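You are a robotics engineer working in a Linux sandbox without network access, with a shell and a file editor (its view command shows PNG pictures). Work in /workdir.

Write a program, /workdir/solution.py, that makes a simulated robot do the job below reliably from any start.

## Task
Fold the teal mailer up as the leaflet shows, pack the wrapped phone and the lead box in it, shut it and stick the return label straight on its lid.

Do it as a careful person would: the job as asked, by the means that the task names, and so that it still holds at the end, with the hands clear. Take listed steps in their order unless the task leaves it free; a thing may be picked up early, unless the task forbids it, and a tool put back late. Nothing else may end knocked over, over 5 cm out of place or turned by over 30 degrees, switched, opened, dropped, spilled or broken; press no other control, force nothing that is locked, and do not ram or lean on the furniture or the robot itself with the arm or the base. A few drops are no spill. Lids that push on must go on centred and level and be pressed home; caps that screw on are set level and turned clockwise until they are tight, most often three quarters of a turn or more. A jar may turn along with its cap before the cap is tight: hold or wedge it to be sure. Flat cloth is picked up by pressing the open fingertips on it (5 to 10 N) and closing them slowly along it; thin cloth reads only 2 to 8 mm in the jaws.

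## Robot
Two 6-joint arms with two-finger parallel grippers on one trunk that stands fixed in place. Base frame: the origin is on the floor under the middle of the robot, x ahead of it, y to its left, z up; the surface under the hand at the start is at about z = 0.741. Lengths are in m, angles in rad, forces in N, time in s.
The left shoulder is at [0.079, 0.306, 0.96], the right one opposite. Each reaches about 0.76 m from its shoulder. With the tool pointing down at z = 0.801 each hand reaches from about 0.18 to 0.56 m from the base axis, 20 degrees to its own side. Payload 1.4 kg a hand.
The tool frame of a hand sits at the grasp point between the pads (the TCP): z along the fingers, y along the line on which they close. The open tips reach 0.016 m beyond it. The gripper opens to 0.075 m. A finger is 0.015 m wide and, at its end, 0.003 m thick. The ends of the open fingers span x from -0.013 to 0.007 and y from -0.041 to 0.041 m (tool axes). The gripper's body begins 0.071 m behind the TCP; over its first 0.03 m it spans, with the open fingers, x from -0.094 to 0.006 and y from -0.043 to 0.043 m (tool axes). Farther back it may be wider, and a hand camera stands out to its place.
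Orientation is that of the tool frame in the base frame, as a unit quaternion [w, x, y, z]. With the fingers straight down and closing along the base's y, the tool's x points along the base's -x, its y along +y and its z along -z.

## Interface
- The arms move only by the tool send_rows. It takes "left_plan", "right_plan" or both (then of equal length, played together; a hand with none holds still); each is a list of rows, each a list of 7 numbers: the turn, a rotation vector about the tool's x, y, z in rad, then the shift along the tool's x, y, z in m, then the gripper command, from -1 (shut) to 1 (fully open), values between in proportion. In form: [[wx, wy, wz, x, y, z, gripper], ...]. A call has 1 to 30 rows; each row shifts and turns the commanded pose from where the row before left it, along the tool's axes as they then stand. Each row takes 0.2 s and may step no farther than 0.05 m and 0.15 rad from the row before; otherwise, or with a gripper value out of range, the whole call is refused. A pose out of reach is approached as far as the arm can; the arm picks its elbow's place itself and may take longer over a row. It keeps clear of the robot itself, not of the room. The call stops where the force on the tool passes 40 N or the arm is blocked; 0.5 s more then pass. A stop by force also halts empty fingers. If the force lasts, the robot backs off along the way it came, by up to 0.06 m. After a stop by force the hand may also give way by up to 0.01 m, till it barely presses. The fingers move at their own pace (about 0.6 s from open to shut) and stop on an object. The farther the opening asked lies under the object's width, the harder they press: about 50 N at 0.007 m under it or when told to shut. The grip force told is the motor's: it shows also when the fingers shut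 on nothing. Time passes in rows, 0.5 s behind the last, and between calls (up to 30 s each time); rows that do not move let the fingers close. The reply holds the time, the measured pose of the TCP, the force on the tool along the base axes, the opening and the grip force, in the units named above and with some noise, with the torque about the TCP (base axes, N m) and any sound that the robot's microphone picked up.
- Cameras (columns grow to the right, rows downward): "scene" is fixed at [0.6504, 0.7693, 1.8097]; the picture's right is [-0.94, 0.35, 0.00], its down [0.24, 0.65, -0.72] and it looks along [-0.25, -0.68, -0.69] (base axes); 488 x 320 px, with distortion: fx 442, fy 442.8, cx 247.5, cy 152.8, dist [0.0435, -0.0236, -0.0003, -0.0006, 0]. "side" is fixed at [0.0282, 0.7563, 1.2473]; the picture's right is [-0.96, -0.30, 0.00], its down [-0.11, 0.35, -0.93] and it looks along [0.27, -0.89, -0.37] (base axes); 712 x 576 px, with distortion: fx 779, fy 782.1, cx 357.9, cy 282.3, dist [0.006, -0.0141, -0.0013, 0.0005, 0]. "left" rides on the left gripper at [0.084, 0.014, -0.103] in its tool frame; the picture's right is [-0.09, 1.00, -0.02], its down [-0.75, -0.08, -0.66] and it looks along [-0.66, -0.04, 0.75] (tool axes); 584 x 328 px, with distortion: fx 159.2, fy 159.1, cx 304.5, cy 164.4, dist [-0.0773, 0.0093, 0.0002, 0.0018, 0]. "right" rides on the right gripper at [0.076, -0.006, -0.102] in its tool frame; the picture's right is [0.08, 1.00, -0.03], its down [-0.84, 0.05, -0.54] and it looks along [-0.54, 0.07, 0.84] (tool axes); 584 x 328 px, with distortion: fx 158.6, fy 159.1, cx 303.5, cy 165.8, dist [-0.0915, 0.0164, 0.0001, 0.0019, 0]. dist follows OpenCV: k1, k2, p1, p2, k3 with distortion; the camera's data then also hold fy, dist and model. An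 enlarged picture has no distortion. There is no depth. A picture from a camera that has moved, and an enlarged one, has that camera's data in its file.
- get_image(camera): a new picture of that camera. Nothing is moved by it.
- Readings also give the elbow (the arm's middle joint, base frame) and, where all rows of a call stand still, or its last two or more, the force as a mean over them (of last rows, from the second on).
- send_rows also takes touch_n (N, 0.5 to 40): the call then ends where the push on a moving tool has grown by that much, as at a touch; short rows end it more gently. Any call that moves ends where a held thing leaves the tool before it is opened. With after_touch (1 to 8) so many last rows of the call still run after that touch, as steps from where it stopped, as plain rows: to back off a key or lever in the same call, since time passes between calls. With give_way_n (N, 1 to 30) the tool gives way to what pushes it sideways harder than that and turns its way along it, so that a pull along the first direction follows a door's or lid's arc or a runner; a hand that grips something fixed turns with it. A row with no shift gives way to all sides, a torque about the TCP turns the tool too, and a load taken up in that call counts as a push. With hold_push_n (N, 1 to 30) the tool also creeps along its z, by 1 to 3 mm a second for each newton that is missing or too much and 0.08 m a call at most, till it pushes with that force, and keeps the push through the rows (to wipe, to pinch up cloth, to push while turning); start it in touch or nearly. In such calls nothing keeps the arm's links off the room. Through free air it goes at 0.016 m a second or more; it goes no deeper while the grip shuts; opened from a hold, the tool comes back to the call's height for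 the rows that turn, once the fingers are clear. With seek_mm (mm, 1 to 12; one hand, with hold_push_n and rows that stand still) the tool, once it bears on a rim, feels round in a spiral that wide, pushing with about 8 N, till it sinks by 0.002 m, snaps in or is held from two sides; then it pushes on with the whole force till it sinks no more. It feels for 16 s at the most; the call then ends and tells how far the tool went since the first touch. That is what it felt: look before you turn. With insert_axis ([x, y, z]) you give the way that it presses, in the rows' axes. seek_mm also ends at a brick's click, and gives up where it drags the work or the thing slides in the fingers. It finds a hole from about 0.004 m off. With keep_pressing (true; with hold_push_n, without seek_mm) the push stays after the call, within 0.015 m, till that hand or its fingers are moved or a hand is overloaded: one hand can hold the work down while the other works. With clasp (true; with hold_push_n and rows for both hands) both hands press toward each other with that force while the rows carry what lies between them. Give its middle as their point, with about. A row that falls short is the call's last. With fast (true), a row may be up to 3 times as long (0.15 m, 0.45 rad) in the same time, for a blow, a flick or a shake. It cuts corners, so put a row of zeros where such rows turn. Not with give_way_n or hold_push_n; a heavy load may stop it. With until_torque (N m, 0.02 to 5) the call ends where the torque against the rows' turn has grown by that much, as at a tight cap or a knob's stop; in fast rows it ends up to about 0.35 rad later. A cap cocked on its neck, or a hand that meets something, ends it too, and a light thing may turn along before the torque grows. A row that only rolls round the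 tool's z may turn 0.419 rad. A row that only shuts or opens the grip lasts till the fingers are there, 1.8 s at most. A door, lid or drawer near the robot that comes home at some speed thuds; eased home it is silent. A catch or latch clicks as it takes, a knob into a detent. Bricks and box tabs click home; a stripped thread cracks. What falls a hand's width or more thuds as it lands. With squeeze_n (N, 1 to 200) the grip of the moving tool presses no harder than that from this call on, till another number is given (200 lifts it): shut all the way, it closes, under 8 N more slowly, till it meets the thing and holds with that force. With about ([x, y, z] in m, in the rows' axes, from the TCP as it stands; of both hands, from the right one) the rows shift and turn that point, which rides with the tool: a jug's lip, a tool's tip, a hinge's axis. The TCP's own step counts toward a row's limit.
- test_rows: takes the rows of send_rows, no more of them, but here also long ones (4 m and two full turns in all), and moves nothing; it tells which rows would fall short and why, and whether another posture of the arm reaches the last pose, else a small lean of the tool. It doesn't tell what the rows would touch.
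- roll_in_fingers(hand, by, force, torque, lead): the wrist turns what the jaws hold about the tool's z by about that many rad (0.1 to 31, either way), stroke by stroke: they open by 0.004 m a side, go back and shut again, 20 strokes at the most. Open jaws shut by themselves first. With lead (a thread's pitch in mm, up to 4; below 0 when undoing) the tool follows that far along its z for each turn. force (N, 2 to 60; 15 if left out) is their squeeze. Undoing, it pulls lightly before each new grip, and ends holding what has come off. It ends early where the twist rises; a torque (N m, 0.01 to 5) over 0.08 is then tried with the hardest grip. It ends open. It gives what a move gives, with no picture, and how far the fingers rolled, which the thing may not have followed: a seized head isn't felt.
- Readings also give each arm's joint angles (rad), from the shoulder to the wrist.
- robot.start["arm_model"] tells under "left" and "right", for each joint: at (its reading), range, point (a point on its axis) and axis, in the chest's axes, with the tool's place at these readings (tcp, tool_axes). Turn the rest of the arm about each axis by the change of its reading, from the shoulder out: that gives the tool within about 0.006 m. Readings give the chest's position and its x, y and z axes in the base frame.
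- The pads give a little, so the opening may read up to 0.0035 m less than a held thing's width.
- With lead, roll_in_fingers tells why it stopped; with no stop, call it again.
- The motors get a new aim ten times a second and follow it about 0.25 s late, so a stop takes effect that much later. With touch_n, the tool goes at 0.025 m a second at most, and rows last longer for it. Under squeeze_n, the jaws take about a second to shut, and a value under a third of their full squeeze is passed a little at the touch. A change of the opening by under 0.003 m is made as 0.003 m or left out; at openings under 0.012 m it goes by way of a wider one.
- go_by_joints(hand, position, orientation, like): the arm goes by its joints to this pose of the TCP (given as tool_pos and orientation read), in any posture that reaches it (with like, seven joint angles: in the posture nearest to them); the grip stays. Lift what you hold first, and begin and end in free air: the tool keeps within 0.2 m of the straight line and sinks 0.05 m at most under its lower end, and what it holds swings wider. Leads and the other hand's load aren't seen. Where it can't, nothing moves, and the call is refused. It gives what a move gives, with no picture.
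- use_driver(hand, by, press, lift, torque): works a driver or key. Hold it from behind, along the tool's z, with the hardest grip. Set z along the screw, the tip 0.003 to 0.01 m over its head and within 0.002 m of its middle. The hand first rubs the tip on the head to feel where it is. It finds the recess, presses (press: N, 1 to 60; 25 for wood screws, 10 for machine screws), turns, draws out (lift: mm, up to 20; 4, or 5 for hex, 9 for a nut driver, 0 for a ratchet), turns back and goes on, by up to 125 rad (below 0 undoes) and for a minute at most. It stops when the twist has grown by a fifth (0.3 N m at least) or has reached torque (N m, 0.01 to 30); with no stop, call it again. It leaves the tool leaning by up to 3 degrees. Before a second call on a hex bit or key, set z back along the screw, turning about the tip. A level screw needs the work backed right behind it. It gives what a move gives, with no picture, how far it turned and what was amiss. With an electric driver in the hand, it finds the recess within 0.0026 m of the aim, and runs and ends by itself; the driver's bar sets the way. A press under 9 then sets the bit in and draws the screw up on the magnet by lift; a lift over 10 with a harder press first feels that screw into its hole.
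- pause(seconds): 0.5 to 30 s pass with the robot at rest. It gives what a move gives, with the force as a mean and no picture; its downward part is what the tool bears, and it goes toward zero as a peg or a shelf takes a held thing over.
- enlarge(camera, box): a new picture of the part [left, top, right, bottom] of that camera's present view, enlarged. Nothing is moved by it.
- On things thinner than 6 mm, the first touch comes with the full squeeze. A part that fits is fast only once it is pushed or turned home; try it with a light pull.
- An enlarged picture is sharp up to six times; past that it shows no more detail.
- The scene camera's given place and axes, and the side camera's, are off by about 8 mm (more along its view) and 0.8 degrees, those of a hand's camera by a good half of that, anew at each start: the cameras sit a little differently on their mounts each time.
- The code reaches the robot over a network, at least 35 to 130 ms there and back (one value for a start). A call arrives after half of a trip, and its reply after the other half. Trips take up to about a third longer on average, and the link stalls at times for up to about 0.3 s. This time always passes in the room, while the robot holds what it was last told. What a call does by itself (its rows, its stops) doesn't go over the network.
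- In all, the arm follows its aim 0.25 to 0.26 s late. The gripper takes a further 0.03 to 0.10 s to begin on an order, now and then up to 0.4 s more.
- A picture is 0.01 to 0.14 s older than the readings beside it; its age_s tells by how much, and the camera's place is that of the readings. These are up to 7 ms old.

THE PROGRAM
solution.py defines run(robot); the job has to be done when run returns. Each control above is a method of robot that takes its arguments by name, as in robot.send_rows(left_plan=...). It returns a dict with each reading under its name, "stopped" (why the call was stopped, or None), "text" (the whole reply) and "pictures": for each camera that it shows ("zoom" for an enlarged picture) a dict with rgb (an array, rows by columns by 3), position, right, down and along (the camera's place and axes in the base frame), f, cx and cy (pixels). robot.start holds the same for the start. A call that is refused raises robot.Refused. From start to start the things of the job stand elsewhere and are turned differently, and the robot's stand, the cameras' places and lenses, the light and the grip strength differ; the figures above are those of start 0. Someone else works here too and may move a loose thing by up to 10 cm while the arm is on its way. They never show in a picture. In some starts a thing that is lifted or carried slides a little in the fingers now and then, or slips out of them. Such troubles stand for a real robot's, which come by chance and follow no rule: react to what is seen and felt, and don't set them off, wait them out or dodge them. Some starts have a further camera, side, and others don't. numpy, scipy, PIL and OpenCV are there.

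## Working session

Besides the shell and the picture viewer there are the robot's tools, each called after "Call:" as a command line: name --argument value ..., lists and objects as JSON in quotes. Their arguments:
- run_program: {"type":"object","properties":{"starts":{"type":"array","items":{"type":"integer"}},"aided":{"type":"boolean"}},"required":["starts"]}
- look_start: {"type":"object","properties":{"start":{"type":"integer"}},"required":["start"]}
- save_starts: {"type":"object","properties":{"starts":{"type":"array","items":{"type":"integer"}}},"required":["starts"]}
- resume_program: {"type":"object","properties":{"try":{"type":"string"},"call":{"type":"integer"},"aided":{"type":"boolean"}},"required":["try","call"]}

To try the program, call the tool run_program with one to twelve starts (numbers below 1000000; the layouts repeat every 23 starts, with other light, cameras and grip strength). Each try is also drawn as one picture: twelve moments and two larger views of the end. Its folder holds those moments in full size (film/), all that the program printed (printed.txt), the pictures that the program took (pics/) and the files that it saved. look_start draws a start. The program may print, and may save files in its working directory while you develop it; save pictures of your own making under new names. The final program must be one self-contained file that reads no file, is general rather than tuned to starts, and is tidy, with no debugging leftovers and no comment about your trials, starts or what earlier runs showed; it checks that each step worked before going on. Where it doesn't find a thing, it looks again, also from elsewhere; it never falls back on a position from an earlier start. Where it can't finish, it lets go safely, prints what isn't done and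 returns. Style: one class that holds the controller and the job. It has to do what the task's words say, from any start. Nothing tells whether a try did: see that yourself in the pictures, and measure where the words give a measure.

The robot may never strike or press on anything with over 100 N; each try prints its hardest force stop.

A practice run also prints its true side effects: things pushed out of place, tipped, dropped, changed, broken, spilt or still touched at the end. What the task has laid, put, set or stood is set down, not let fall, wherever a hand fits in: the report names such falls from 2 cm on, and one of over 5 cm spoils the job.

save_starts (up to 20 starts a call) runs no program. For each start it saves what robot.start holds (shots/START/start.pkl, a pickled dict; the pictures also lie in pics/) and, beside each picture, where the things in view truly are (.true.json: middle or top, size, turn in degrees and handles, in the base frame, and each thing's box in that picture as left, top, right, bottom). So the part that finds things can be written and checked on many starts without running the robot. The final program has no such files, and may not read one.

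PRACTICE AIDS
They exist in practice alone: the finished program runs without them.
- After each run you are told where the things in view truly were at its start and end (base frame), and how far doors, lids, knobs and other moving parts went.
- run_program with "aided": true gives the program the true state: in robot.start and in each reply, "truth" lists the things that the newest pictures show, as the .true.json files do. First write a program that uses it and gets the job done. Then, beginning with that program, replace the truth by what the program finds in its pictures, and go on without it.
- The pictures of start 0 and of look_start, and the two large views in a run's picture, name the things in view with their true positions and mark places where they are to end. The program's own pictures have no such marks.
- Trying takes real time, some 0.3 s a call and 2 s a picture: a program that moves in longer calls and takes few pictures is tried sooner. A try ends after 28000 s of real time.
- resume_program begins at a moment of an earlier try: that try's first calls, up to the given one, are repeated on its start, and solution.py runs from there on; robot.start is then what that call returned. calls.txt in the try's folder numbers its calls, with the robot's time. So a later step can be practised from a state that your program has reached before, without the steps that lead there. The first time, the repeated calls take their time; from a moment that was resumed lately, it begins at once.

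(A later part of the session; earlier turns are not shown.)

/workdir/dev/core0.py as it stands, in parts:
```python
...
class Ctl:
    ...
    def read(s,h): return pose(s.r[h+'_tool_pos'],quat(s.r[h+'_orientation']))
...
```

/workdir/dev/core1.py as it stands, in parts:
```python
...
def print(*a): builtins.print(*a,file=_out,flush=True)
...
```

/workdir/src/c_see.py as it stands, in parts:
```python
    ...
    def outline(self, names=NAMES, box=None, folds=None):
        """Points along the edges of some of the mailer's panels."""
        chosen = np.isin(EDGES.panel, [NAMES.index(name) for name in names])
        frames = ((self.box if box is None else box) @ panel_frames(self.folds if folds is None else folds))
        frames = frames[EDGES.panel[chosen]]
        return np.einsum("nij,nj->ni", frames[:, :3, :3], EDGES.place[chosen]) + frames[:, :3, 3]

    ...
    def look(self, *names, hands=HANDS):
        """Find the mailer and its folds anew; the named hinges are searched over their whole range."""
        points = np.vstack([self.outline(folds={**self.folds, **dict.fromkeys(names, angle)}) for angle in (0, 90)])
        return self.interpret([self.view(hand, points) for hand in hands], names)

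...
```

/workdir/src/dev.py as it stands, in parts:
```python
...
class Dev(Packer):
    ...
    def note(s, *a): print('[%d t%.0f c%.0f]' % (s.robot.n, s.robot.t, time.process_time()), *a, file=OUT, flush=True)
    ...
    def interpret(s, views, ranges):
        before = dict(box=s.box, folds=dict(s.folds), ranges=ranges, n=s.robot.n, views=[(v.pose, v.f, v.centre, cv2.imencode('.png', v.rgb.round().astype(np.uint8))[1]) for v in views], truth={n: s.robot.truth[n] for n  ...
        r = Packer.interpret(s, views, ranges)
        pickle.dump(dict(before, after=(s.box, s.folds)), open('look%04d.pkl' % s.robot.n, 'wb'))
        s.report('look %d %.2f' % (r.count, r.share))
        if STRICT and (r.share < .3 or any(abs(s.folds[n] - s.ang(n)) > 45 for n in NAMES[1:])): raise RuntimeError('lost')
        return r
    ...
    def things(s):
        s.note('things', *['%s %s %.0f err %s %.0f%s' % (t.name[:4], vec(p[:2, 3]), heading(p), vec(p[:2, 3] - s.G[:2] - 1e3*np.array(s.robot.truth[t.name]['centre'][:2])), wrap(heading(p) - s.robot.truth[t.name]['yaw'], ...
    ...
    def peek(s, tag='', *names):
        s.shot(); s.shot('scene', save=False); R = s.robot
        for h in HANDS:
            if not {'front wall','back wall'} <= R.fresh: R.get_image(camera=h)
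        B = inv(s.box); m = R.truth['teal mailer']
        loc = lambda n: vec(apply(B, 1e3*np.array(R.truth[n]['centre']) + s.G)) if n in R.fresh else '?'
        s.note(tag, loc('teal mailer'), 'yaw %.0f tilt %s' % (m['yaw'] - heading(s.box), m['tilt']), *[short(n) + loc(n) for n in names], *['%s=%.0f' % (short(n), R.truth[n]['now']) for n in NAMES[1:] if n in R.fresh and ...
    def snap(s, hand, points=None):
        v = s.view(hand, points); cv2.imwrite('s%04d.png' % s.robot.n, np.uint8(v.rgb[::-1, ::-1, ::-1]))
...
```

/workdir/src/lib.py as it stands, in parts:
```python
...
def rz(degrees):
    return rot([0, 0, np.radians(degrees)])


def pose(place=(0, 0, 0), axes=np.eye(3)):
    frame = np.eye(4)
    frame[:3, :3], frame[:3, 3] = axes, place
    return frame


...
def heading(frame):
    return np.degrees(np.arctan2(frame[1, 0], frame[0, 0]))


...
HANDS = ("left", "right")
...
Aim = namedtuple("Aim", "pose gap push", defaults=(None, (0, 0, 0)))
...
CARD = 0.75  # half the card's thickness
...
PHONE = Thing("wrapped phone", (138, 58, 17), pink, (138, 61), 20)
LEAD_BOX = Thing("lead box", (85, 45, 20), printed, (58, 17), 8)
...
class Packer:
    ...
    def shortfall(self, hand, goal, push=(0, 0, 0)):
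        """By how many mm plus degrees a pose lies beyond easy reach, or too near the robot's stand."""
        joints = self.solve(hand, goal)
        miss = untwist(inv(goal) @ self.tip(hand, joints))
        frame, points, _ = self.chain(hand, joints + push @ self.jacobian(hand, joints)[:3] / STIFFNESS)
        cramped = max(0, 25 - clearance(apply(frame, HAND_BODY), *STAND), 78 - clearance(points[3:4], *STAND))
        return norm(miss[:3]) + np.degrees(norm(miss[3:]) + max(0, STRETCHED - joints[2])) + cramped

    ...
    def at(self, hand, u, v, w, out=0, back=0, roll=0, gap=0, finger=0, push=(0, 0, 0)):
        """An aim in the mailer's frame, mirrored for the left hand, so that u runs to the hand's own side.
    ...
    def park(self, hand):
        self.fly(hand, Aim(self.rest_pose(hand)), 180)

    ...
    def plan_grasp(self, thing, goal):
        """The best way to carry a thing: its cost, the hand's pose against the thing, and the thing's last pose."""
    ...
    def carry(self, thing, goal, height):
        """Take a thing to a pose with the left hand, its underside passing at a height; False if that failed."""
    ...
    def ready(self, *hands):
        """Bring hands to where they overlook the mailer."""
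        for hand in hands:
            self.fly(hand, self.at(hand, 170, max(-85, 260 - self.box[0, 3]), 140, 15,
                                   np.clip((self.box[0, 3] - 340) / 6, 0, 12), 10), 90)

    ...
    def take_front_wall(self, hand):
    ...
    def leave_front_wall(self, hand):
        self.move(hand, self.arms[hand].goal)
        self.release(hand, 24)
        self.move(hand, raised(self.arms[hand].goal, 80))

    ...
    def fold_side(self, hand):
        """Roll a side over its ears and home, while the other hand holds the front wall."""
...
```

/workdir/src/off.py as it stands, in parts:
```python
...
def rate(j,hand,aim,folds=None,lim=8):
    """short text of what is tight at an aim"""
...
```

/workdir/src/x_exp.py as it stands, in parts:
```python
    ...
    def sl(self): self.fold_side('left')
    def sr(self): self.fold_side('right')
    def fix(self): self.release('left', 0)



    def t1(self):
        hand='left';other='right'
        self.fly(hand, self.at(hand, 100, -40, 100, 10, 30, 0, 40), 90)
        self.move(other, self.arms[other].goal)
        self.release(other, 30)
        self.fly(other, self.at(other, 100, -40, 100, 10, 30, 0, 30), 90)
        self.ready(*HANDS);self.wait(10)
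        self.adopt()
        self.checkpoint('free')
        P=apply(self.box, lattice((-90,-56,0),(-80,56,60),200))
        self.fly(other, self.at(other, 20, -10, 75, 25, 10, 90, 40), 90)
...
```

```bash
cd /workdir/src; cat d_things.py off.py build.py; cat ../dev/L ../dev/T; ls ../dev; tail -8 ../runs/074_start13/out.txt
```

```text
    # ------------------------------------------------------------ loose things

    def spot(self, views, thing, around, half):
        """Poses of whatever looks like a thing's top, in a square around a point at that height."""
        steps = np.arange(-half, half + 1.0)
        grid = np.dstack([*np.meshgrid(steps, steps), np.zeros((len(steps),) * 2)]) + around
        rgb = np.max([self.sample(view.rgb, self.project(view, grid), 0) for view in views], axis=0)
        rgb = cv2.GaussianBlur(rgb, (0, 0), 0.7)
        mask = cv2.morphologyEx(thing.mark(rgb), cv2.MORPH_OPEN, np.ones((3, 3), np.uint8))
        found = []
        for contour in cv2.findContours(mask, cv2.RETR_LIST, cv2.CHAIN_APPROX_SIMPLE)[0]:
            middle, size, angle = cv2.minAreaRect(contour)
            misfit = (abs(np.sort(size)[::-1] - thing.mark_size) / np.sqrt(thing.mark_size)).max()
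            if misfit < 1.7 and -cv2.contourArea(contour, True) > 0.55 * np.prod(size):
                place = around + np.r_[np.subtract(middle, half), 0]
                found.append((misfit, pose(place, rz(angle + 90 * (size[1] > size[0])))))
        return [top for _, top in sorted(found, key=lambda pair: pair[0])]

    def survey(self, hand, things):
        """Look from one place after another till each thing has shown twice at the same spot."""
        sightings = {thing: [] for thing in things}
        for looker, (x, y, height, out, back, roll) in product((hand, OTHER[hand]), LOOKOUTS):
            sign, table = SIDE[looker], self.box[2, 3] - CARD
            axes = rz(-90) @ ry(sign * out) @ rx(back) @ rz(sign * roll) @ DOWN
            self.fly(looker, Aim(pose((x, -sign * y, table + height), axes), OPEN), height)
            views = [self.view(looker, corner=corner) for corner in product((-1, 1), repeat=2)]
            for thing, before in list(sightings.items()):
                found = self.spot(views, thing, np.array([500, -sign * 230, table + thing.size[2]]), 340)
                again = [top for top in found if any(norm((top - old)[:2, 3]) < 14 for old in before)]
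                before += found
                if again:
                    self.places[thing] = again[0]
                    del sightings[thing]
            if not sightings:
                return
        raise Unfinished("the " + " and the ".join(thing.name for thing in sightings) + " could not be found")

    def check_place(self, hand, thing):
        """Look closely at where a thing was; its shift since then, or None if it is gone."""
        old = self.places[thing]
        view = self.view(hand, apply(old, lattice((-100, -80, 0), (100, 80, 0), 100)))
        found = self.spot([view], thing, old[:3, 3], 150)
        if not found:
            return None
        turn = wrap(heading(found[0]) - heading(old), 180)
        self.places[thing] = pose(found[0][:3, 3], rz(heading(old) + turn))
        return norm((found[0] - old)[:2, 3]) + abs(turn)

    def plan_grasp(self, thing, goal):
        """The best way to carry a thing: its cost, the hand's pose against the thing, and the thing's last pose."""
        top, options = self.places[thing], []
        other = LEAD_BOX if thing is PHONE else PHONE
        for flip, pitch, tilt in product((0, 180), (0, -15, 15, -30, 30), (0, -10, 10)):
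            grasp = pose((0, 0, 5 + abs(tilt) / 3 - thing.size[2]), rz(flip) @ rx(180 + tilt) @ ry(pitch))
            cost = self.shortfall("left", top @ grasp) + abs(pitch) / 30 + abs(tilt) / 5
            if cost < 12:
                for end in (goal, goal @ pose(axes=rz(180))):
                    options.append((cost + self.shortfall("left", end @ grasp), grasp, end))
        shifted = [(cost + abs(shift) / 20, pose((shift, 0, 0)) @ grasp, end)
                   for cost, grasp, end in options for shift in (0, -15, 15, -28, 28)]
        cramped = [max(0, 8 - clearance(self.bulk(Aim(top @ grasp, thing.size[1] + 17)), self.places[other], other.size))
                   for _, grasp, _ in shifted]
        return min([(cost + tight / 2, *rest) for (cost, *rest), tight in zip(shifted, cramped)],
                   key=lambda option: option[0], default=(np.inf, None, None))

    def pull_nearer(self, thing):
        """Draw a thing that lies too far away toward the shoulder, with the fingertips on its top."""
        top = self.places[thing]
        away = (top[:3, 3] - self.arms["left"].points[0]) * (1, 1, 0)
        bearing = np.degrees(np.arctan2(away[1], away[0]))
        spots = [pose(top[:3, 3], rz(bearing - 90) @ rx(lean) @ rz(-90) @ DOWN) for lean in range(20, 60, 5)]
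        spot = min(spots, key=lambda frame: round(self.shortfall("left", raised(frame, 30))))
        shift = pose(-away / norm(away) * np.clip(norm(away) - 470, 50, 130))
        self.fly("left", Aim(raised(spot, 25), 0), 70)
        self.move("left", spot, Aim(spot, 0, (0, 0, -7)), Aim(shift @ spot, 0, (0, 0, -7)), shift @ spot,
                  raised(shift @ spot, 60), speed=50)
        self.survey("left", [thing])

    def holds(self, hand, thing):
        return abs(self.opening(hand) - thing.size[1]) < 11

    def carry(self, thing, goal, height):
        """Take a thing to a pose with the left hand, its underside passing at a height; False if that failed."""
        hand, wide = "left", thing.size[1] + 17
        for _ in range(3):
            _, grasp, end = self.plan_grasp(thing, goal)
            if grasp is None:
                self.pull_nearer(thing)
                return False
            self.fly(hand, Aim(self.places[thing] @ grasp @ pose((0, 0, -70)), OPEN), height + 50)
            shift = self.check_place(hand, thing)
            if shift is None:
                self.survey(hand, [thing])
            elif shift < 20:
                break
        top = self.places[thing]
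        self.move(hand, Aim(raised(top @ grasp, 30), wide))
        self.settle(hand, 2)
        self.move(hand, top @ grasp, speed=50)
        self.squeeze(hand, thing.squeeze, thing.size[1] - 18)
        self.wait(0.5)
        self.note('grasp', thing.name, untwist(grasp), self.opening(hand))
        level = self.box[2, 3] + height + thing.size[2]
        path = [raised(frame @ grasp, level - frame[2, 3]) for frame in (top, end)]
        held = self.holds(hand, thing) and self.move(hand, *path, speed=120) and self.holds(hand, thing)
        if held:
            self.settle(hand, 2)
            held = self.move(hand, end @ grasp, speed=60) and self.holds(hand, thing)
        self.release(hand, min(OPEN, self.opening(hand) + 10 if held else wide))
        self.move(hand, self.arms[hand].goal @ pose((0, 0, -75)))
        self.grip(hand, OPEN)
        self.places[thing] = end
        if not held or self.check_place(hand, thing) is None:
            self.survey(hand, [thing])
            return False
        return True

    def clear_away(self):
        """Set the phone and the lead box down to the left of where the mailer will be folded."""
        self.survey("left", [PHONE, LEAD_BOX])
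        front, left = np.clip(self.box[0, 3] - 70, 310, 420), self.work[1, 3] + 280
        spots = lattice((front, left + 75, self.box[2, 3] - CARD), (front + 100, left + 175, self.box[2, 3] - CARD), 20)
        for _ in range(7):
            plans = []
            for thing, other in ((PHONE, LEAD_BOX), (LEAD_BOX, PHONE)):
                top = self.places[thing]
                if footprint(top, thing.size)[:, 1].min() < left - 10 or top[0, 3] > 560:
                    goals = [pose(spot + (0, 0, thing.size[2]), rz(90)) for spot in spots]
                    taken = np.vstack([footprint(self.places[other], other.size), self.outline()])
                    goal = min(goals, key=lambda goal: 20 * max(0, 35 - clearance(taken, goal, thing.size))
                               + goal[1, 3] + abs(goal[0, 3] - front - 100 * (thing is PHONE)) / 2)
                    plans.append((self.plan_grasp(thing, goal)[0] + top[0, 3] / 200, thing, goal))
            if not plans:
                return
            self.carry(*min(plans, key=lambda plan: plan[0])[1:], 35)
            self.things()
        raise Unfinished("the phone and the lead box could not be moved off the blank")
import pickle,glob,sys,numpy as np,cv2
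sys.path.insert(0,'/workdir/src')
from lib import *
np.set_printoptions(suppress=True, linewidth=220, precision=1)
def job(run,name):
    f=sorted(glob.glob(f'/workdir/runs/{run}*/ck_{name}.pkl'))[0]
    j=Packer.__new__(Packer);j.__dict__.update(pickle.load(open(f,'rb'))['d']);j.note=print;return j
def mkview(t):
    rgb=cv2.imdecode(t[3],1).astype(np.float32);return View(t[0],t[1],t[2],rgb,*Packer.find_teal(rgb))
G=np.array(list(product(np.arange(-208,210,6.),np.arange(-112,280,6.),[0])));G=np.vstack([G[panel_at(G)<255],EDGES.place-0.6*EDGES.outward]);GP=panel_at(G);G,GP=G[GP<255],GP[GP<255]
def skin(j,folds=None):
    f=(j.box@panel_frames(folds or j.folds))[GP];return np.einsum('nij,nj->ni',f[:,:3,:3],G)+f[:,:3,3]
def sbox(p,lo,hi):
    b=abs(p-np.add(lo,hi)/2)-np.subtract(hi,lo)/2;return norm(np.maximum(b,0),axis=1)+np.minimum(b.max(1),0)
def sdf(T,gap,pts):
    p=apply(inv(T),pts);d=-p[:,2];Z=[0,14,28,47,61,70,86]
    e=np.interp(d,Z,[-6,-18,-30,-47,-70,-98,-98]);t=np.minimum(np.interp(d,Z,[2.3,4.5,6.7,14,20,24,24]),max(43-gap/2,12));y=abs(p[:,1])-gap/2
    b=np.c_[np.maximum(p[:,0]-6,(e-p[:,0])*.72),np.maximum(-y if gap>1 else -9,(y-t)*.97),np.maximum(-d,d-86)]
    cyl=np.c_[norm(p[:,:2]-(-44,0),axis=1)-32,abs(d-160)-55]
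    S=lambda b:norm(np.maximum(b,0),axis=1)+np.minimum(b.max(1),0)
    return dict(fin=S(b),body=np.minimum(sbox(p,(-98,-43,-108),(6,43,-86)),S(cyl)),cam=np.minimum(sbox(p,(70,-25,-150),(103,25,-112)),sbox(p,(-20,-6,-140),(75,6,-125))))
def short(n): return ''.join(w[0] for w in n.split()) if 'wing' not in n else n[0]+'W'
def cmd(j,h,a,s=1):
    q=j.solve(h,a.pose);return j.chain(h,q+s*np.array(a.push)@j.jacobian(h,q)[:3]/STIFFNESS)
def apart(j,h,a,b,modes=((0,0),(1,1))):
    R=[]
    for s,t in modes:
        A,B=cmd(j,h,a,s),cmd(j,OTHER[h],b,t)
        seg=lambda P:np.vstack([np.linspace(a,b,12) for a,b in zip(P[2:],P[3:])])
        R.append((min(d.min() for d in sdf(B[0],b.gap,j.bulk(Aim(A[0],a.gap))).values()),norm(seg(A[1])[:,None]-seg(B[1]),axis=2).min()))
    return np.min(R,axis=0)
def rate(j,hand,aim,folds=None,lim=8):
    """short text of what is tight at an aim"""
    out=[];gap=aim.gap or 0
    s=j.shortfall(hand,aim.pose,aim.push)
    if s>.6: out.append('REACH%.0f'%s)
    B=j.bulk(Aim(aim.pose,gap));h=B[2*len(FINGER):,2].min()-j.box[2,3]
    if h<32: out.append('table%.0f'%h)
    for k,d in sdf(aim.pose,gap,skin(j,folds)).items():
        for i,n in enumerate(NAMES):
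            m=d[GP==i].min()
            if m<(lim if k!='fin' else lim/2): out.append('%s/%s%.0f'%(k[0],short(n),m))
    o=j.arms[OTHER[hand]];m,k=apart(j,hand,Aim(aim.pose,gap,aim.push),Aim(o.goal,o.gap,o.push))
    if m<25: out.append('OTHER%.0f'%m)
    if k<100: out.append('ARMS%.0f'%k)
    return ' '.join(out)
class Dry(Packer):
    def read_joints(s,h): return s.arms[h].joints
    def send(s,p): return True
    def wait(s,t): pass
    def squeeze(s,h,f,gap=0):
        s.arms[h].gap=gap;return 1.8
    def shot(s,*a,**k): pass
    def where(s,*a,**k): pass
    snap=report=things=peek=see=checkpoint=where
    def ang(s,n): return 0
    def opening(s,h): return s.arms[h].gap
    def look(s,*names,**k):
        for n in names: s.folds[n]=88
    def settle(s,*a): pass
    def against(s,hand,name,angle,*a,**k):
        r=Packer.against(s,hand,name,angle,*a,**k);i0=NAMES.index(name);p=apply(inv(s.box@panel_frames({**s.folds,name:angle})[i0]),s.bulk(r)[:2*len(FINGER)]);p=p[panel_at(p)==i0];s.touch[r.pose.tobytes()]=abs(p[p[:,2].argmax(),:2]).round();s.memo[r.pose.tobytes()]={name:angle};return r
    def track(s,hand,aim,count):
        m=s.memo.get(aim.pose.tobytes(),{})
        r=rate(s,hand,Aim(aim.pose,s.arms[hand].gap if aim.gap is None else aim.gap),{**s.folds,**m},s.lim)
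        if r and r!=s.last: print(' ',hand[0],(apply(inv(s.box),aim.pose[:3,3])*(SIDE[hand],1,1)).round().astype(int),*[round(x) for x in m.values()],r,s.touch.get(aim.pose.tobytes(),''))
        s.last=r
        try: return Packer.track(s,hand,aim,count)
        except Unfinished: s.arms[hand].goal=aim.pose;s.arms[hand].joints=s.solve(hand,aim.pose);print('  UNREACHABLE');return []
def dry(run,name,X=400,Y=0,yaw=-90,**folds):
    j=job(run,name);j.__class__=Dry;j.memo={};j.touch={};j.lim=8;j.note=lambda *a:0;j.last='';j.box=pose((X,Y,j.box[2,3]),rz(yaw))
    for n in NAMES: j.folds[n]=folds.get(short(n),0)
    for h,a in j.arms.items(): a.goal=j.rest_pose(h);a.joints=j.solve(h,a.goal);a.push=np.zeros(3);a.astray=False
    return j
def overlay(j,views,w=520,crop=True):
    r=[]
    for v in views:
        im=np.clip(v.rgb*1.25,0,255).astype(np.uint8)[...,::-1].copy();im[v.vote==0]=im[v.vote==0]//2+(60,0,60);k=3;im=cv2.resize(im,None,fx=k,fy=k)
        px=j.visible_edges(v,j.box,j.folds)[1]
        for p in px: cv2.circle(im,tuple(np.int32(p*k+1).tolist()),2,(0,0,255),-1)
        if crop and len(px):
            c=(px.min(0)+px.max(0))/2*k;h=(np.ptp(px,axis=0)/(1,.7)).max()*k*.58
            im=cv2.getRectSubPix(im,(int(2*h),int(1.4*h)),tuple(c))
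        r.append(cv2.resize(im[::-1,::-1],(w,int(.7*w)),interpolation=cv2.INTER_AREA))
    return np.hstack(r)
def relook(code):
    a,b,c=code.split('/');d=pickle.load(open(f'/workdir/runs/{a}_start{b}/look{int(c):04d}.pkl','rb'))
    j=Packer.__new__(Packer);j.box=d['box'];j.folds=dict(d['folds']);V=[mkview(v) for v in d['views']];j.found=j.interpret(V,list(d['ranges']));return j,V,d
#!/usr/bin/env python3
# build.py stage1,stage2 [resume: runprefix(es) checkpointname] ; env KEEP=1 saves all views
import sys,glob,os,pickle,zlib,base64
os.chdir('/workdir/src')
src=''.join(open(f).read() for f in sorted(glob.glob('[a-z]_*.py')))
res=''
if len(sys.argv)>2:
    cks=[]
    for p in sys.argv[2].split(','):
        for f in sorted(glob.glob(f'/workdir/runs/{p}*/ck_{sys.argv[3]}.pkl')):
            cks.append(pickle.load(open(f,'rb')));print(f.split('/')[3],'call',cks[-1]['n'])
    res=base64.b64encode(zlib.compress(pickle.dumps(cks))).decode()
open('/workdir/solution.py','w').write(src+open('dev.py').read()+f"STAGES={sys.argv[1].split(',')!r}\nKEEP={os.environ.get('KEEP','')!r}\nRESUME={res!r}\n")
open('/workdir/src/lib.py','w').write(src)
compile(open('/workdir/solution.py').read(),'solution.py','exec')
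#!/usr/bin/env python3
# L [nlines] [cols] [width] [run prefix]: out.txt of the last run(s) and a montage of its s*.png
import sys,glob,os,cv2,numpy as np
a=sys.argv[1:]+[None]*4;n=int(a[0] or 60);cols=int(a[1] or 4);w=int(a[2] or 330)
pre=a[3] or os.path.basename(sorted(glob.glob('/workdir/runs/*'))[-1]).split('_')[0]+'_'
fs=[]
for d in sorted(glob.glob(f'/workdir/runs/{pre}*')):
    print('#',os.path.basename(d))
    if os.path.exists(d+'/out.txt') and n: print(''.join(l[:250].rstrip()+'\n' for l in open(d+'/out.txt').readlines()[-n:]),end='')
    fs+=sorted(glob.glob(d+'/s[0-9]*.png'))
if fs:
    h=int(w*.72);M=np.zeros(((len(fs)+cols-1)//cols*h,min(cols,len(fs))*w,3),np.uint8)
    for k,f in enumerate(fs):
        i=cv2.imread(f);s=min(w/i.shape[1],h/i.shape[0]);i=cv2.resize(i,(int(i.shape[1]*s),int(i.shape[0]*s)),interpolation=cv2.INTER_AREA)
        for c,t in (((0,0,0),3),((0,255,255),1)): cv2.putText(i,f.split('start')[1].split('/')[0]+':'+f[-8:-4].lstrip('0'),(3,14),0,.45,c,t)
        M[k//cols*h:k//cols*h+i.shape[0],k%cols*w:k%cols*w+i.shape[1]]=i
    cv2.imwrite('/workdir/view/a.png',M[:1500])
#!/bin/bash
# run python from stdin with off.py loaded
cd /workdir/src; (echo "from off import *"; cat) > /workdir/src/tmp0.py; python3 tmp0.py
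L
T
c1.py
c2.py
cal_006_start13.pkl
cal_006_start14.pkl
core0.py
core1.py
e1.py
e2.py
e3.py
e4.py
e5.py
e6.py
e7.py
e8.py
f1.py
geo.py
guard.pkl
last.sh
lay.py
mont.py
old_side.py
r1.py
r2.py
r3.py
summ.py
util.py
vis0.py
[207 t353 c13] == checkpoint raise_front_wall call 207
[214 t364 c13] look 219 0.58 [435.  57.] -92.1 err [2. 0.] -0.1 tilt 0 fw=87(89) bw=79(80) l=3(1) lfe=-12(-11) lbe=0(-6) lW=23(19) rfe=-11(-11)
[219 t377 c14] over 148 r (56.2,33.8,13.4) miss (1,-2,-2) rot 1 F (2,-3,2) gap 0.0 fw=89 bw=74 lfe=-11 rfe=-11 rbe=148
[226 t393 c14] over 148 r (58.6,-30.9,8.8) miss (2,0,-3) rot 1 F (0,2,-3) gap 0.0 fw=89 bw=67 lfe=-11 rfe=149 rbe=85
[230 t399 c14] look 222 0.53 [435.  58.] -92.2 err [2. 1.] -0.2 tilt 0 fw=87(89) bw=69(67) l=-9 tf=57 lfe=-12(-11) lbe=0(-6) lW=46(19) rfe=83(86) rbe=84
[236 t408 c15] look 525 0.67 [436.  60.] -92.4 err [2. 4.] -0.4 tilt 0 fw=86 bw=64 l=5 lfe=-12(-11) lW=75(19) rfe=78(86) rbe=83(85)
[236 t408 c15] FAILED RuntimeError('lost') [('er', 1272), ('look', 717), ('interpret', 1343)]
[237 t410 c15] == checkpoint fail call 237
```

```bash
cd /workdir/src; python3 - <<'E'
import re
s=open('x_exp.py').read()
s=s[:s.index("    def sr(self)")]+'''    def sr(self):
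        self.leave_front_wall('right');self.ready('right');self.look()
        self.take_front_wall('left');self.look(hands=['right'])
        self.fold_side('right')
        self.leave_front_wall('left');self.ready('left');self.look()

    def pack(self):
        self.park('right')
        level = CARD
        for thing in (PHONE, LEAD_BOX):
            level += thing.size[2]
            self.note(self.carry(thing, self.box @ pose((0, 2, level)), 80))
            self.things();self.peek('packed', thing.name);self.snap('left', self.outline(['base']))
        self.ready(*HANDS);self.look()
'''
open('x_exp.py','w').write(s)
E
./build.py sr,pack 074_start14,074_start3 sl
../dev/T <<'E'
j=dry('074_start14','sl',428,70,-90,fw=88,bw=88,low=90,lwt=90,liw=90,row=90,rwt=90,riw=90,lfe=90,lbe=90,rfe=90,rbe=90)
ck=job('074_start14','sl');j.places={t:ck.places[t.name] for t in (PHONE,LEAD_BOX)}
for t,l in ((PHONE,18),(LEAD_BOX,38)):
    c,g,e=j.plan_grasp(t,j.box@pose((0,2,l)));print(c,g.round(2),heading(e),rate(j,'left',Aim(e@g,t.size[1]+10)))
for X in (340,380,428):
  for Y in (0,70):
    j.box=pose((X,Y,j.box[2,3]),rz(-90))
    for h in HANDS:
        print(X,Y,h,'wing',[round(j.shortfall(h,j.at(h,u,v,130,out,0,90).pose)) for out in (45,60,75) for u,v in ((125,75),(55,45))],'tuck',[round(j.shortfall(h,j.at(h,10,v,w,out,back,90).pose)) for out in (10,35) for v,w,back in ((75,210,0),(40,140,-30),(40,140,-15),(-30,75,45))])
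E
```

```text
074_start3 call 313Traceback (most recent call last):
  File "/workdir/src/tmp0.py", line 2, in <module>
    j=dry('074_start14','sl',428,70,-90,fw=88,bw=88,low=90,lwt=90,liw=90,row=90,rwt=90,riw=90,lfe=90,lbe=90,rfe=90,rbe=90)
  File "/workdir/src/off.py", line 71, in dry
    j=job(run,name);j.__class__=Dry;j.memo={};j.touch={};j.lim=8;j.note=lambda *a:0;j.last='';j.box=pose((X,Y,j.box[2,3]),rz(yaw))
  File "/workdir/src/off.py", line 6, in job
    f=sorted(glob.glob(f'/workdir/runs/{run}*/ck_{name}.pkl'))[0]
      ~~~~~~~~~~~~~~~~~~~~~~~~~~~~~~~~~~~~~~~~~~~~~~~~~~~~~~~~^^^
IndexError: list index out of range
```

Call:
resume_program --try "074_start14" --call 311 --aided true

```text
start 14: the program ran to its end; ended at 538 s after 7 calls; force stops 0; side effects: none; picture: runs/075_start14/film.png
truly, at the start (base frame, m): teal mailer middle [0.36, -0.04, 0.737], turned -100.0 degrees; wrapped phone middle [0.601, 0.161, 0.744], turned -140.0 degrees; teal mailer inside top [0.364, -0.041, 0.738], turned -100.0 degrees; lead box middle [0.392, 0.243, 0.745], turned -154.0 degrees; return label middle [0.521, -0.296, 0.811], turned -110.0 degrees; teal mailer left front ear middle [0.297, 0.085, 0.737], turned to -0.0 degrees (shut 90.0, open 0.0); teal mailer right outer wall middle [0.339, -0.159, 0.737], turned to -0.0 degrees (shut 90.0, open 0.0); teal mailer right front ear middle [0.258, -0.137, 0.737], turned to -0.0 degrees (shut 90.0, open 0.0); teal mailer left wall top middle [0.386, 0.109, 0.737], turned to 0.0 degrees (shut 90.0, open 0.0); teal mailer right wall top middle [0.334, -0.189, 0.737], turned to 0.0 degrees (shut 90.0, open 0.0); teal mailer left outer wall middle [0.381, 0.078, 0.737], turned to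 -0.0 degrees (shut 90.0, open 0.0); teal mailer left inner wall middle [0.391, 0.139, 0.737], turned to 0.0 degrees (shut 90.0, open 0.0); teal mailer front wall middle [0.277, -0.026, 0.737], turned to 0.0 degrees (shut 90.0, open 0.0); teal mailer right inner wall middle [0.329, -0.22, 0.737], turned to 0.0 degrees (shut 90.0, open 0.0); teal mailer right back ear middle [0.423, -0.166, 0.737], turned to 0.0 degrees (shut 90.0, open 0.0); teal mailer back wall middle [0.444, -0.055, 0.737], turned to -0.0 degrees (shut 90.0, open 0.0)
truly, at the end (base frame, m): teal mailer middle [0.443, 0.065, 0.737], turned -92.0 degrees; wrapped phone middle [0.401, 0.384, 0.744], turned -92.0 degrees; teal mailer inside top [0.447, 0.065, 0.738], turned -92.0 degrees; lead box middle [0.302, 0.375, 0.745], turned 89.0 degrees; return label middle [0.521, -0.296, 0.811], turned -110.0 degrees; teal mailer left wall top middle [0.446, 0.154, 0.795], turned to 87.7 degrees (shut 90.0, open 0.0); teal mailer left front ear middle [0.414, 0.155, 0.765], turned to 89.5 degrees (shut 90.0, open 0.0); teal mailer left lid wing middle [0.501, 0.166, 0.851], turned to 19.8 degrees (shut 90.0, open 0.0); teal mailer right lid wing middle [0.502, -0.041, 0.851], turned to -0.9 degrees (shut 90.0, open 0.0); teal mailer left outer wall middle [0.446, 0.156, 0.766], turned to 89.5 degrees (shut 90.0, open 0.0); teal mailer left inner wall middle [0.446, 0.151, 0.766], turned to 91.6 degrees (shut 90.0, open 0.0); teal mailer right front ear middle [0.408, -0.023, 0.765], turned to 87.4 degrees (shut 90.0, open 0.0); teal mailer left back ear middle [0.479, 0.153, 0.765], turned to 89.5 degrees (shut 90.0, open 0.0); teal mailer right inner wall middle [0.438, -0.117, 0.738], turned to 0.7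 degrees (shut 90.0, open 0.0); teal mailer right wall top middle [0.439, -0.086, 0.737], turned to 0.6 degrees (shut 90.0, open 0.0); teal mailer right outer wall middle [0.439, -0.055, 0.737], turned to 0.4 degrees (shut 90.0, open 0.0)
truly, parts that move: teal mailer left front ear turns from 90 (shut) to 0 (open) degrees: -0 at the start, -27.7 to 151.7 on the way, 89.5 at the end; teal mailer right outer wall turns from 90 (shut) to 0 (open) degrees: -0 at the start, -0 to 11.1 on the way, 0.4 at the end; teal mailer right front ear turns from 90 (shut) to 0 (open) degrees: -0 at the start, -27.7 to 152 on the way, 87.4 at the end; teal mailer left wall top turns from 90 (shut) to 0 (open) degrees: 0 at the start, 0 to 91.6 on the way, 87.7 at the end; teal mailer right wall top turns from 90 (shut) to 0 (open) degrees: 0 at the start, 0 to 2.9 on the way, 0.6 at the end; teal mailer left outer wall turns from 90 (shut) to 0 (open) degrees: -0 at the start, -0 to 89.8 on the way, 89.5 at the end; teal mailer left inner wall turns from 90 (shut) to 0 (open) degrees: 0 at the start, 0 to 106.8 on the way, 91.6 at the end; teal mailer front wall turns from 90 (shut) to 0 (open) degrees: 0 at the start, 0 to 150 on the way, 88.1 at the end
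```

```bash
cd /workdir; ls runs/074_start14/ck_* runs/074_start3/ck_* | xargs -n1 basename | tr '\n' ' '; tail -4 runs/074_start14/out.txt; tail -3 runs/074_start3/out.txt; cat runs/075_start14/out.txt | tail -3
cd src; sed -i "s/if STRICT and (r.share < .3 or any(abs(s.folds\[n\] - s.ang(n)) > 45 for n in NAMES\[1:\])): raise RuntimeError('lost')/if r.share < .3 or any(abs(s.folds[n] - s.ang(n)) > 30 for n in NAMES[1:]): s.note('?? MISREAD')/" dev.py; grep -c MISREAD dev.py
cp ../runs/074_start14/ck_fail.pkl ../runs/074_start14/ck_sl.pkl
./build.py sr,pack 074_start14,074_start3 sl
../dev/T <<'E'
j=dry('074_start3','sl',428,70,-90,fw=88,bw=88,low=90,lwt=90,liw=90,row=90,rwt=90,riw=90,lfe=90,lbe=90,rfe=90,rbe=90)
ck=job('074_start3','sl');j.places={t:ck.places[t.name] for t in (PHONE,LEAD_BOX)}
for t,l in ((PHONE,18),(LEAD_BOX,38)):
    c,g,e=j.plan_grasp(t,j.box@pose((0,2,l)));print(c,g[:3].round(2).tolist(),heading(e),rate(j,'left',Aim(e@g,t.size[1]+10)))
for X in (340,380,428):
  for Y in (0,70):
    j.box=pose((X,Y,j.box[2,3]),rz(-90))
    for h in HANDS:
        print(X,Y,h,'wing',[round(j.shortfall(h,j.at(h,u,v,130,out,0,90).pose)) for out in (45,60,75) for u,v in ((125,75),(55,45))],'tuck',[round(j.shortfall(h,j.at(h,10,v,w,out,back,90).pose)) for out in (10,35) for v,w,back in ((75,210,0),(40,140,-30),(40,140,-15),(-30,75,45))])
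E
```

```text
ck_bentl.pkl ck_c1.pkl ck_calibrate.pkl ck_crease_back_wall.pkl ck_d1.pkl ck_d2.pkl ck_el.pkl ck_er.pkl ck_fail.pkl ck_raise_back_wall.pkl ck_raise_front_wall.pkl ck_right_back_wall.pkl ck_bentl.pkl ck_c1.pkl ck_calibrate.pkl ck_crease_back_wall.pkl ck_d1.pkl ck_d2.pkl ck_el.pkl ck_er.pkl ck_raise_back_wall.pkl ck_raise_front_wall.pkl ck_right_back_wall.pkl ck_sl.pkl [309 t524 c18] end (0,3,0) yaw 0 tilt 0 fw=88 bw=87 lfe=90 lwt=88 rfe=87 rbe=80
[310 t524 c18] look 211 0.44 [443.  56.] -92.4 err [ 1. -0.] -0.4 tilt 0 fw=86(88) bw=86(87) lfe=83(90) lbe=83 lW=56 low=90 lwt=93(88) liw=93 rfe=92(87) rbe=129(80) rwt=-3(1) riw=6(1)
[310 t524 c18] FAILED RuntimeError('lost') [('sl', 1273), ('fold_side', 1240), ('look', 717), ('interpret', 1343)]
[311 t526 c18] == checkpoint fail call 311
[311 t511 c16] end (-0,0,0) yaw 0 tilt 0 fw=88 bw=87 lfe=90 lW=20 lwt=89 rfe=84 rbe=85
[312 t511 c17] look 153 0.33 [427.  58.] -90.1 err [1. 1.] -0.1 tilt 0 fw=87(88) bw=87(87) lfe=84(90) lbe=88 lW=21(20) low=93 lwt=89(89) liw=91 rfe=83(84) rbe=112(85)
[313 t512 c17] == checkpoint sl call 313
[319 t534 c3] look 77 0.11 [526.  44.] -57.3 err [ 83. -19.] 34.7 tilt 0 fw=104 bw=57 l=-32 lfe=56(90) lbe=4(90) lW=34(20) low=-62(90) lwt=-39(88) liw=87(92) rfe=79(87) rbe=109 row=118(0)
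[319 t534 c3] FAILED RuntimeError('lost') [('sr', 1275), ('look', 717), ('interpret', 1333)]
[320 t538 c3] == checkpoint fail call 320
1
074_start14 call 311
074_start3 call 313
0.0014533650981395515 [[-1.0, 0.0, 0.0, 0.0], [0.0, 1.0, 0.0, 0.0], [0.0, 0.0, -1.0, -12.0]] -90.0 
0.0013373056421320936 [[-1.0, 0.0, 0.0, 0.0], [0.0, 1.0, 0.0, 0.0], [0.0, 0.0, -1.0, -15.0]] -90.0 
340 0 left wing [0, 0, 0, 0, 0, 0] tuck [1, 14, 1, 0, 0, 4, 0, 0]
340 0 right wing [0, 0, 0, 0, 0, 0] tuck [0, 13, 0, 0, 0, 2, 0, 0]
340 70 left wing [0, 0, 0, 0, 3, 0] tuck [0, 11, 0, 0, 0, 4, 0, 0]
340 70 right wing [0, 0, 0, 0, 0, 0] tuck [15, 18, 7, 0, 0, 4, 0, 0]
380 0 left wing [0, 0, 0, 0, 0, 0] tuck [6, 19, 6, 0, 0, 9, 0, 0]
380 0 right wing [0, 0, 0, 0, 0, 0] tuck [6, 18, 5, 0, 0, 8, 0, 0]
380 70 left wing [0, 0, 0, 0, 2, 0] tuck [1, 16, 2, 0, 0, 9, 0, 0]
380 70 right wing [0, 0, 0, 0, 0, 0] tuck [42, 33, 22, 0, 0, 15, 0, 0]
428 0 left wing [0, 0, 0, 0, 0, 0] tuck [28, 30, 17, 0, 5, 16, 2, 0]
428 0 right wing [0, 0, 0, 0, 0, 0] tuck [30, 30, 17, 0, 0, 15, 1, 0]
428 70 left wing [0, 0, 0, 0, 1, 0] tuck [7, 23, 9, 0, 0, 16, 0, 0]
428 70 right wing [0, 0, 0, 0, 0, 0] tuck [83, 63, 58, 0, 14, 44, 14, 0]
```

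Call:
resume_program --try "074_start14" --call 311 --aided true

```text
start 14: the program ran to its end; ended at 656 s after 100 calls; force stops 0; side effects: none; picture: runs/076_start14/film.png
truly, at the start (base frame, m): teal mailer middle [0.36, -0.04, 0.737], turned -100.0 degrees; wrapped phone middle [0.601, 0.161, 0.744], turned -140.0 degrees; teal mailer inside top [0.364, -0.041, 0.738], turned -100.0 degrees; lead box middle [0.392, 0.243, 0.745], turned -154.0 degrees; return label middle [0.521, -0.296, 0.811], turned -110.0 degrees; teal mailer left front ear middle [0.297, 0.085, 0.737], turned to -0.0 degrees (shut 90.0, open 0.0); teal mailer right outer wall middle [0.339, -0.159, 0.737], turned to -0.0 degrees (shut 90.0, open 0.0); teal mailer right front ear middle [0.258, -0.137, 0.737], turned to -0.0 degrees (shut 90.0, open 0.0); teal mailer left wall top middle [0.386, 0.109, 0.737], turned to 0.0 degrees (shut 90.0, open 0.0); teal mailer right wall top middle [0.334, -0.189, 0.737], turned to 0.0 degrees (shut 90.0, open 0.0); teal mailer left outer wall middle [0.381, 0.078, 0.737], turned to -0.0 degrees (shut 90.0, open 0.0); teal mailer left inner wall middle [0.391, 0.139, 0.737], turned to 0.0 degrees (shut 90.0, open 0.0); teal mailer front wall middle [0.277, -0.026, 0.737], turned to 0.0 degrees (shut 90.0, open 0.0); teal mailer right inner wall middle [0.329, -0.22, 0.737], turned to 0.0 degrees (shut 90.0, open 0.0); teal mailer right back ear middle [0.423, -0.166, 0.737], turned to 0.0 degrees (shut 90.0, open 0.0); teal mailer back wall middle [0.444, -0.055, 0.737], turned to -0.0 degrees (shut 90.0, open 0.0)
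truly, at the end (base frame, m): teal mailer middle [0.437, 0.084, 0.737], turned -86.0 degrees; wrapped phone middle [0.438, 0.07, 0.746], turned -92.0 degrees; teal mailer inside top [0.441, 0.085, 0.738], turned -86.0 degrees; lead box middle [0.439, 0.073, 0.764], turned 89.0 degrees; return label middle [0.521, -0.296, 0.811], turned -110.0 degrees; teal mailer left wall top middle [0.431, 0.173, 0.795], turned to 87.6 degrees (shut 90.0, open 0.0); teal mailer left lid wing middle [0.487, 0.191, 0.851], turned to 19.7 degrees (shut 90.0, open 0.0); teal mailer left outer wall middle [0.431, 0.175, 0.766], turned to 89.5 degrees (shut 90.0, open 0.0); teal mailer left inner wall middle [0.432, 0.17, 0.766], turned to 91.7 degrees (shut 90.0, open 0.0); teal mailer right inner wall middle [0.448, -0.092, 0.766], turned to 0.2 degrees (shut 90.0, open 0.0); teal mailer left back ear middle [0.464, 0.175, 0.765], turned to 89.5 degrees (shut 90.0, open 0.0); teal mailer right lid wing middle [0.508, -0.015, 0.851], turned to -0.9 degrees (shut 90.0, open 0.0); teal mailer right front ear middle [0.41, -0.008, 0.765], turned to 84.9 degrees (shut 90.0, open 0.0); teal mailer right wall top middle [0.446, -0.063, 0.756], turned to -0.0 degrees (shut 90.0, open 0.0); teal mailer right outer wall middle [0.445, -0.034, 0.746], turned to 19.0 degrees (shut 90.0, open 0.0); teal mailer right back ear middle [0.476, -0.006, 0.765], turned to 79.6 degrees (shut 90.0, open 0.0)
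truly, parts that move: teal mailer left front ear turns from 90 (shut) to 0 (open) degrees: -0 at the start, -0 to 89.5 on the way, 89.5 at the end; teal mailer right outer wall turns from 90 (shut) to 0 (open) degrees: -0 at the start, -0 to 23 on the way, 19 at the end; teal mailer right front ear turns from 90 (shut) to 0 (open) degrees: -0 at the start, -0 to 87.4 on the way, 84.9 at the end; teal mailer left wall top turns from 90 (shut) to 0 (open) degrees: 0 at the start, 0 to 87.7 on the way, 87.6 at the end; teal mailer right wall top turns from 90 (shut) to 0 (open) degrees: 0 at the start, 0 to 8.4 on the way, -0 at the end; teal mailer left outer wall turns from 90 (shut) to 0 (open) degrees: -0 at the start, -0 to 89.5 on the way, 89.5 at the end; teal mailer left inner wall turns from 90 (shut) to 0 (open) degrees: 0 at the start, 0 to 91.7 on the way, 91.7 at the end; teal mailer front wall turns from 90 (shut) to 0 (open) degrees: 0 at the start, 0 to 89.7 on the way, 88.2 at the end
```

```bash
cd /workdir; rm -f view/a.png; dev/L 60 5 300
```

```text
# 076_start14
[317 t534 c1] look 537 0.65 [445.  60.] -92.0 err [1. 0.] 0.0 tilt 0 fw=87 bw=87 tf=-2 lfe=83(90) lbe=83(90) lW=21(20) low=89(90) lwt=71(88) liw=109(92) rfe=83(87) rbe=80(80) rwt=2(1)
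[324 t545 c1] look 195 0.45 [442.  61.] -92.3 err [-1.  1.] -0.3 tilt 0 fw=88(89) bw=87(87) l=-2(-0) tf=-15 lfe=83 lbe=83(90) lW=24(20) low=89(90) lwt=71(88) liw=110(92) rfe=75(87) rbe=79(80) rwt=3
[329 t551 c1] tipped (-10,3,16) yaw 0 tilt 10 fw=89 bw=87 lfe=90 lbe=90 low=90 lwt=88 liw=92 rfe=87 rbe=80 row=6 rwt=3 riw=3
[337 t562 c1]  (-7,3,0) yaw 0 tilt 0 fw=89 bw=87 lfe=90 lbe=90 low=90 lwt=88 liw=92 rfe=87 rbe=81 row=19
[337 t562 c1] bent r (37.0,5.8,96.4) miss (-10,15,36) rot 5 F (2,-2,0) gap 54.9
[337 t562 c1] == checkpoint bentr call 337
[342 t567 c1]  (-7,3,0) yaw 0 tilt 0 fw=89 bw=87 lfe=90 lbe=90 low=90 lwt=88 liw=92 rfe=87 rbe=81 row=19
[342 t567 c1] 155 r (62.3,0.2,48.9) miss (-6,8,25) rot 3 F (3,-2,1) gap 26.8
[347 t571 c1]  (-7,3,0) yaw 0 tilt 1 fw=89 bw=87 lfe=90 lbe=90 low=90 lwt=88 liw=92 rfe=87 rbe=81 row=19
[347 t571 c1] pinch r (80.5,11.3,61.9) miss (-11,15,36) rot 4 F (4,-2,1) gap 0.0
[350 t574 c1]  (-7,3,0) yaw 0 tilt 0 fw=90 bw=87 lfe=90 lbe=90 low=90 lwt=88 liw=92 rfe=86 rbe=81 row=19
[350 t574 c1] down r (86.6,6.6,38.8) miss (-4,7,21) rot 2 F (2,-3,11) gap 0.0
[357 t582 c1] end (-6,3,1) yaw 0 tilt 1 fw=90 bw=87 lfe=90 lbe=90 lW=20 low=90 lwt=88 liw=92 rfe=85
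[358 t582 c3] look 151 0.39 [446.  68.] -91.6 err [0. 0.] 0.4 tilt 1 fw=87(90) bw=66(87) l=36(-0) tf=12 lfe=83(90) lbe=100(90) lW=36(20) low=83(90) lwt=70(88) liw=109(92) rfe=11(85) rbe=85 rW=-2(-1) row=21 rwt=-44(-0) riw=44(0)
[358 t582 c3] ?? MISREAD
[364 t591 c3] look 526 0.65 [445.  69.] -91.7 err [0. 1.] 0.3 tilt 0 fw=88 bw=87 tf=6 lfe=84(90) lbe=84(90) lW=23(20) low=90(90) lwt=48(88) liw=132(92) rfe=9(85) rbe=80(80) row=20(19) rwt=-23(-0) riw=24(0)
[364 t591 c3] ?? MISREAD
[365 t593 c3] == checkpoint sr call 365
[374 t608 c3] grasp wrapped phone [  0.    0.  -12.    3.1   0.    0. ] 57.7
  !! call 377 t616 ['left_plan']  the left forearm leant on something, up to 9 N
[381 t620 c3] True
[381 t620 c3] things wrap (442,66) 88 err (0,-0) 0 lead (306,372) -90 err (0,1) 1
[383 t620 c3] packed (-12,-5,0) yaw 6 tilt 0 wp(2,-3,9) fw=88 bw=87 l=-3 lfe=90 lbe=90 lW=20 low=90 lwt=88 liw=92 rfe=85 rbe=80
[393 t634 c4] grasp lead box [  0.    0.  -15.    0.    3.1   0. ] 40.300000000000004
[403 t648 c4] True
[403 t648 c4] things wrap (442,66) 88 err (0,-0) 0 lead (443,70) -92 err (1,0) -1
[405 t648 c4] packed (-12,-5,0) yaw 6 tilt 0 lb(-1,-3,27) fw=88 bw=87 lbe=90 lW=20 low=90 lwt=88 liw=92 rfe=85 rbe=80
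[410 t655 c4] look 538 0.67 [442.  80.] -86.6 err [ 1. -0.] -0.6 tilt 0 fw=87 bw=87 lfe=85(90) lbe=82(90) lW=21(20) low=90(90) lwt=46(88) liw=112(92) rfe=5(85) rbe=79(80) row=19(19) rwt=-13(-0) riw=13(0)
[410 t655 c4] ?? MISREAD
[411 t656 c4] == checkpoint pack call 411
```

View /workdir/view/a.png

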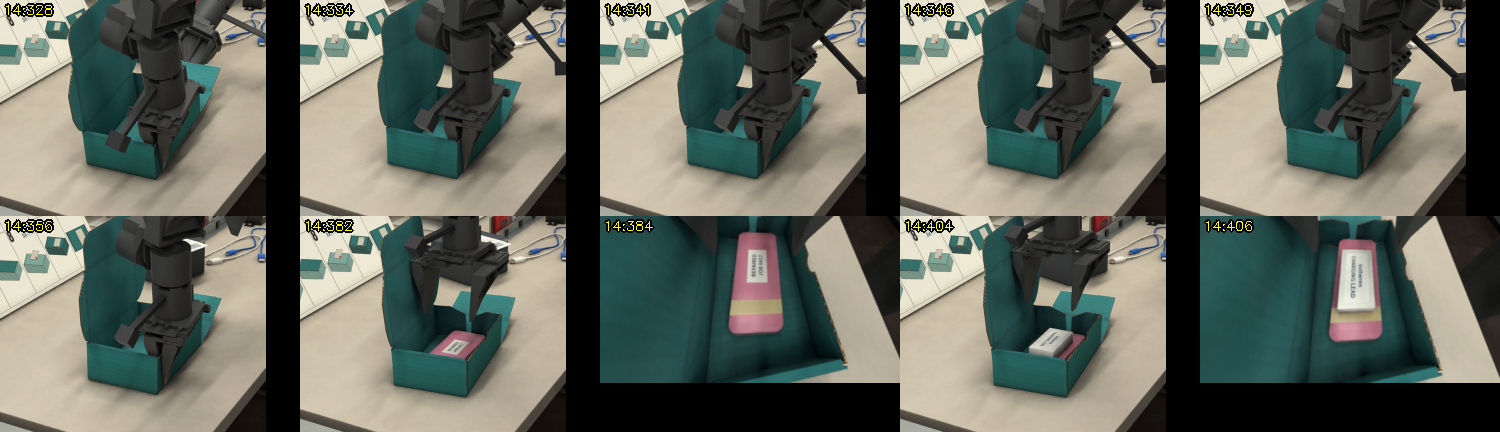

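```bash
cd /workdir; python3 - <<'E'
import numpy as np
np.set_printoptions(suppress=True,linewidth=200,precision=2)
a=np.loadtxt('runs/076_start14/lag.txt')
for r in a[a[:,0]==1][:14]: print(r[1].round(),r[2:8],(r[8:14]-r[2:8]).round(2))
E
sed -n 311,335p runs/076_start14/calls.txt | cut -c1-200; head -c 600 runs/076_start14/calls.txt
```

```text
0.0 [ 0.76  0.84  1.54  0.64  1.43 -0.73] [ 0.   -0.01 -0.03  0.02  0.01  0.  ]
0.0 [ 0.75  0.7   1.44  0.88  1.43 -0.73] [-0.01 -0.05 -0.04  0.02  0.01 -0.01]
0.0 [0.45 0.2  1.97 0.69 1.42 0.41] [-0.02 -0.05 -0.02  0.   -0.03  0.  ]
0.0 [0.08 0.6  2.07 0.11 1.   0.35] [-0.   -0.04 -0.02  0.   -0.04  0.01]
0.0 [ 0.11  0.7   2.1  -0.12  0.85  0.48] [ 0.01 -0.05 -0.02 -0.02 -0.02  0.04]
0.0 [ 0.36  0.46  2.23 -0.34  1.08  0.84] [-0.   -0.05 -0.02 -0.   -0.02  0.02]
0.0 [ 0.63  0.55  2.18 -0.35  1.64  0.84] [-0.01 -0.06 -0.02  0.01 -0.01 -0.  ]
2.0 [ 0.68  0.57  2.13 -0.29  1.76  0.8 ] [-0.01 -0.05 -0.01  0.03 -0.01 -0.01]
2.0 [ 0.71  0.61  2.06 -0.17  1.86  0.76] [-0.01 -0.06 -0.01  0.03 -0.01 -0.01]
2.0 [ 0.73  0.65  1.99 -0.07  1.94  0.73] [-0.01 -0.06 -0.01  0.02 -0.02 -0.01]
0.0 [0.73 0.67 1.88 0.11 1.99 0.7 ] [-0.01 -0.07 -0.02  0.   -0.01 -0.01]
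12.0 [0.73 0.7  1.87 0.09 1.98 0.69] [-0.01 -0.04 -0.02  0.03 -0.02 -0.01]
0.0 [0.74 0.69 1.89 0.08 1.99 0.7 ] [-0.01 -0.06 -0.01  0.   -0.01 -0.01]
0.0 [0.74 0.67 1.88 0.1  1.99 0.7 ] [-0.01 -0.06 -0.02  0.01 -0.   -0.  ]
311 526.2 s pause
312 527.6 s send_rows
313 528.8 s send_rows
314 530.6 s send_rows
315 534.2 s send_rows
316 534.3 s enlarge
317 534.4 s enlarge
318 538.4 s send_rows
319 539.8 s send_rows
320 540.8 s send_rows
321 542.5 s send_rows
322 544.4 s send_rows
323 545.4 s send_rows
324 545.5 s enlarge
325 547.4 s send_rows
326 549.8 s send_rows
327 551.4 s send_rows
328 551.4 s enlarge
329 551.5 s enlarge
330 553.8 s send_rows
331 558.4 s send_rows
332 561.4 s send_rows
333 562.5 s pause
334 562.6 s enlarge
335 562.7 s enlarge
1 0.1 s get_image
2 0.2 s get_image
3 2.3 s send_rows
4 2.4 s enlarge
5 2.5 s enlarge
6 5.0 s send_rows
7 5.0 s enlarge
8 7.3 s send_rows
9 7.4 s enlarge
10 9.6 s send_rows
11 9.7 s enlarge
12 12.0 s send_rows
13 12.1 s enlarge
14 14.1 s send_rows
15 14.2 s enlarge
16 16.3 s send_rows
17 16.4 s enlarge
18 18.6 s send_rows
19 18.7 s enlarge
20 21.4 s send_rows
21 21.4 s enlarge
22 23.9 s send_rows
23 24.0 s enlarge
24 26.3 s send_rows
25 26.4 s enlarge
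26 28.6 s send_rows
27 28.7 s enlarge
28 31.1 s send_rows
29 31.2 s enlarge
30 33.7 s send_rows
31 36.4 s send_rows
32 36.5 s enlarge
33 38.7 s 
```

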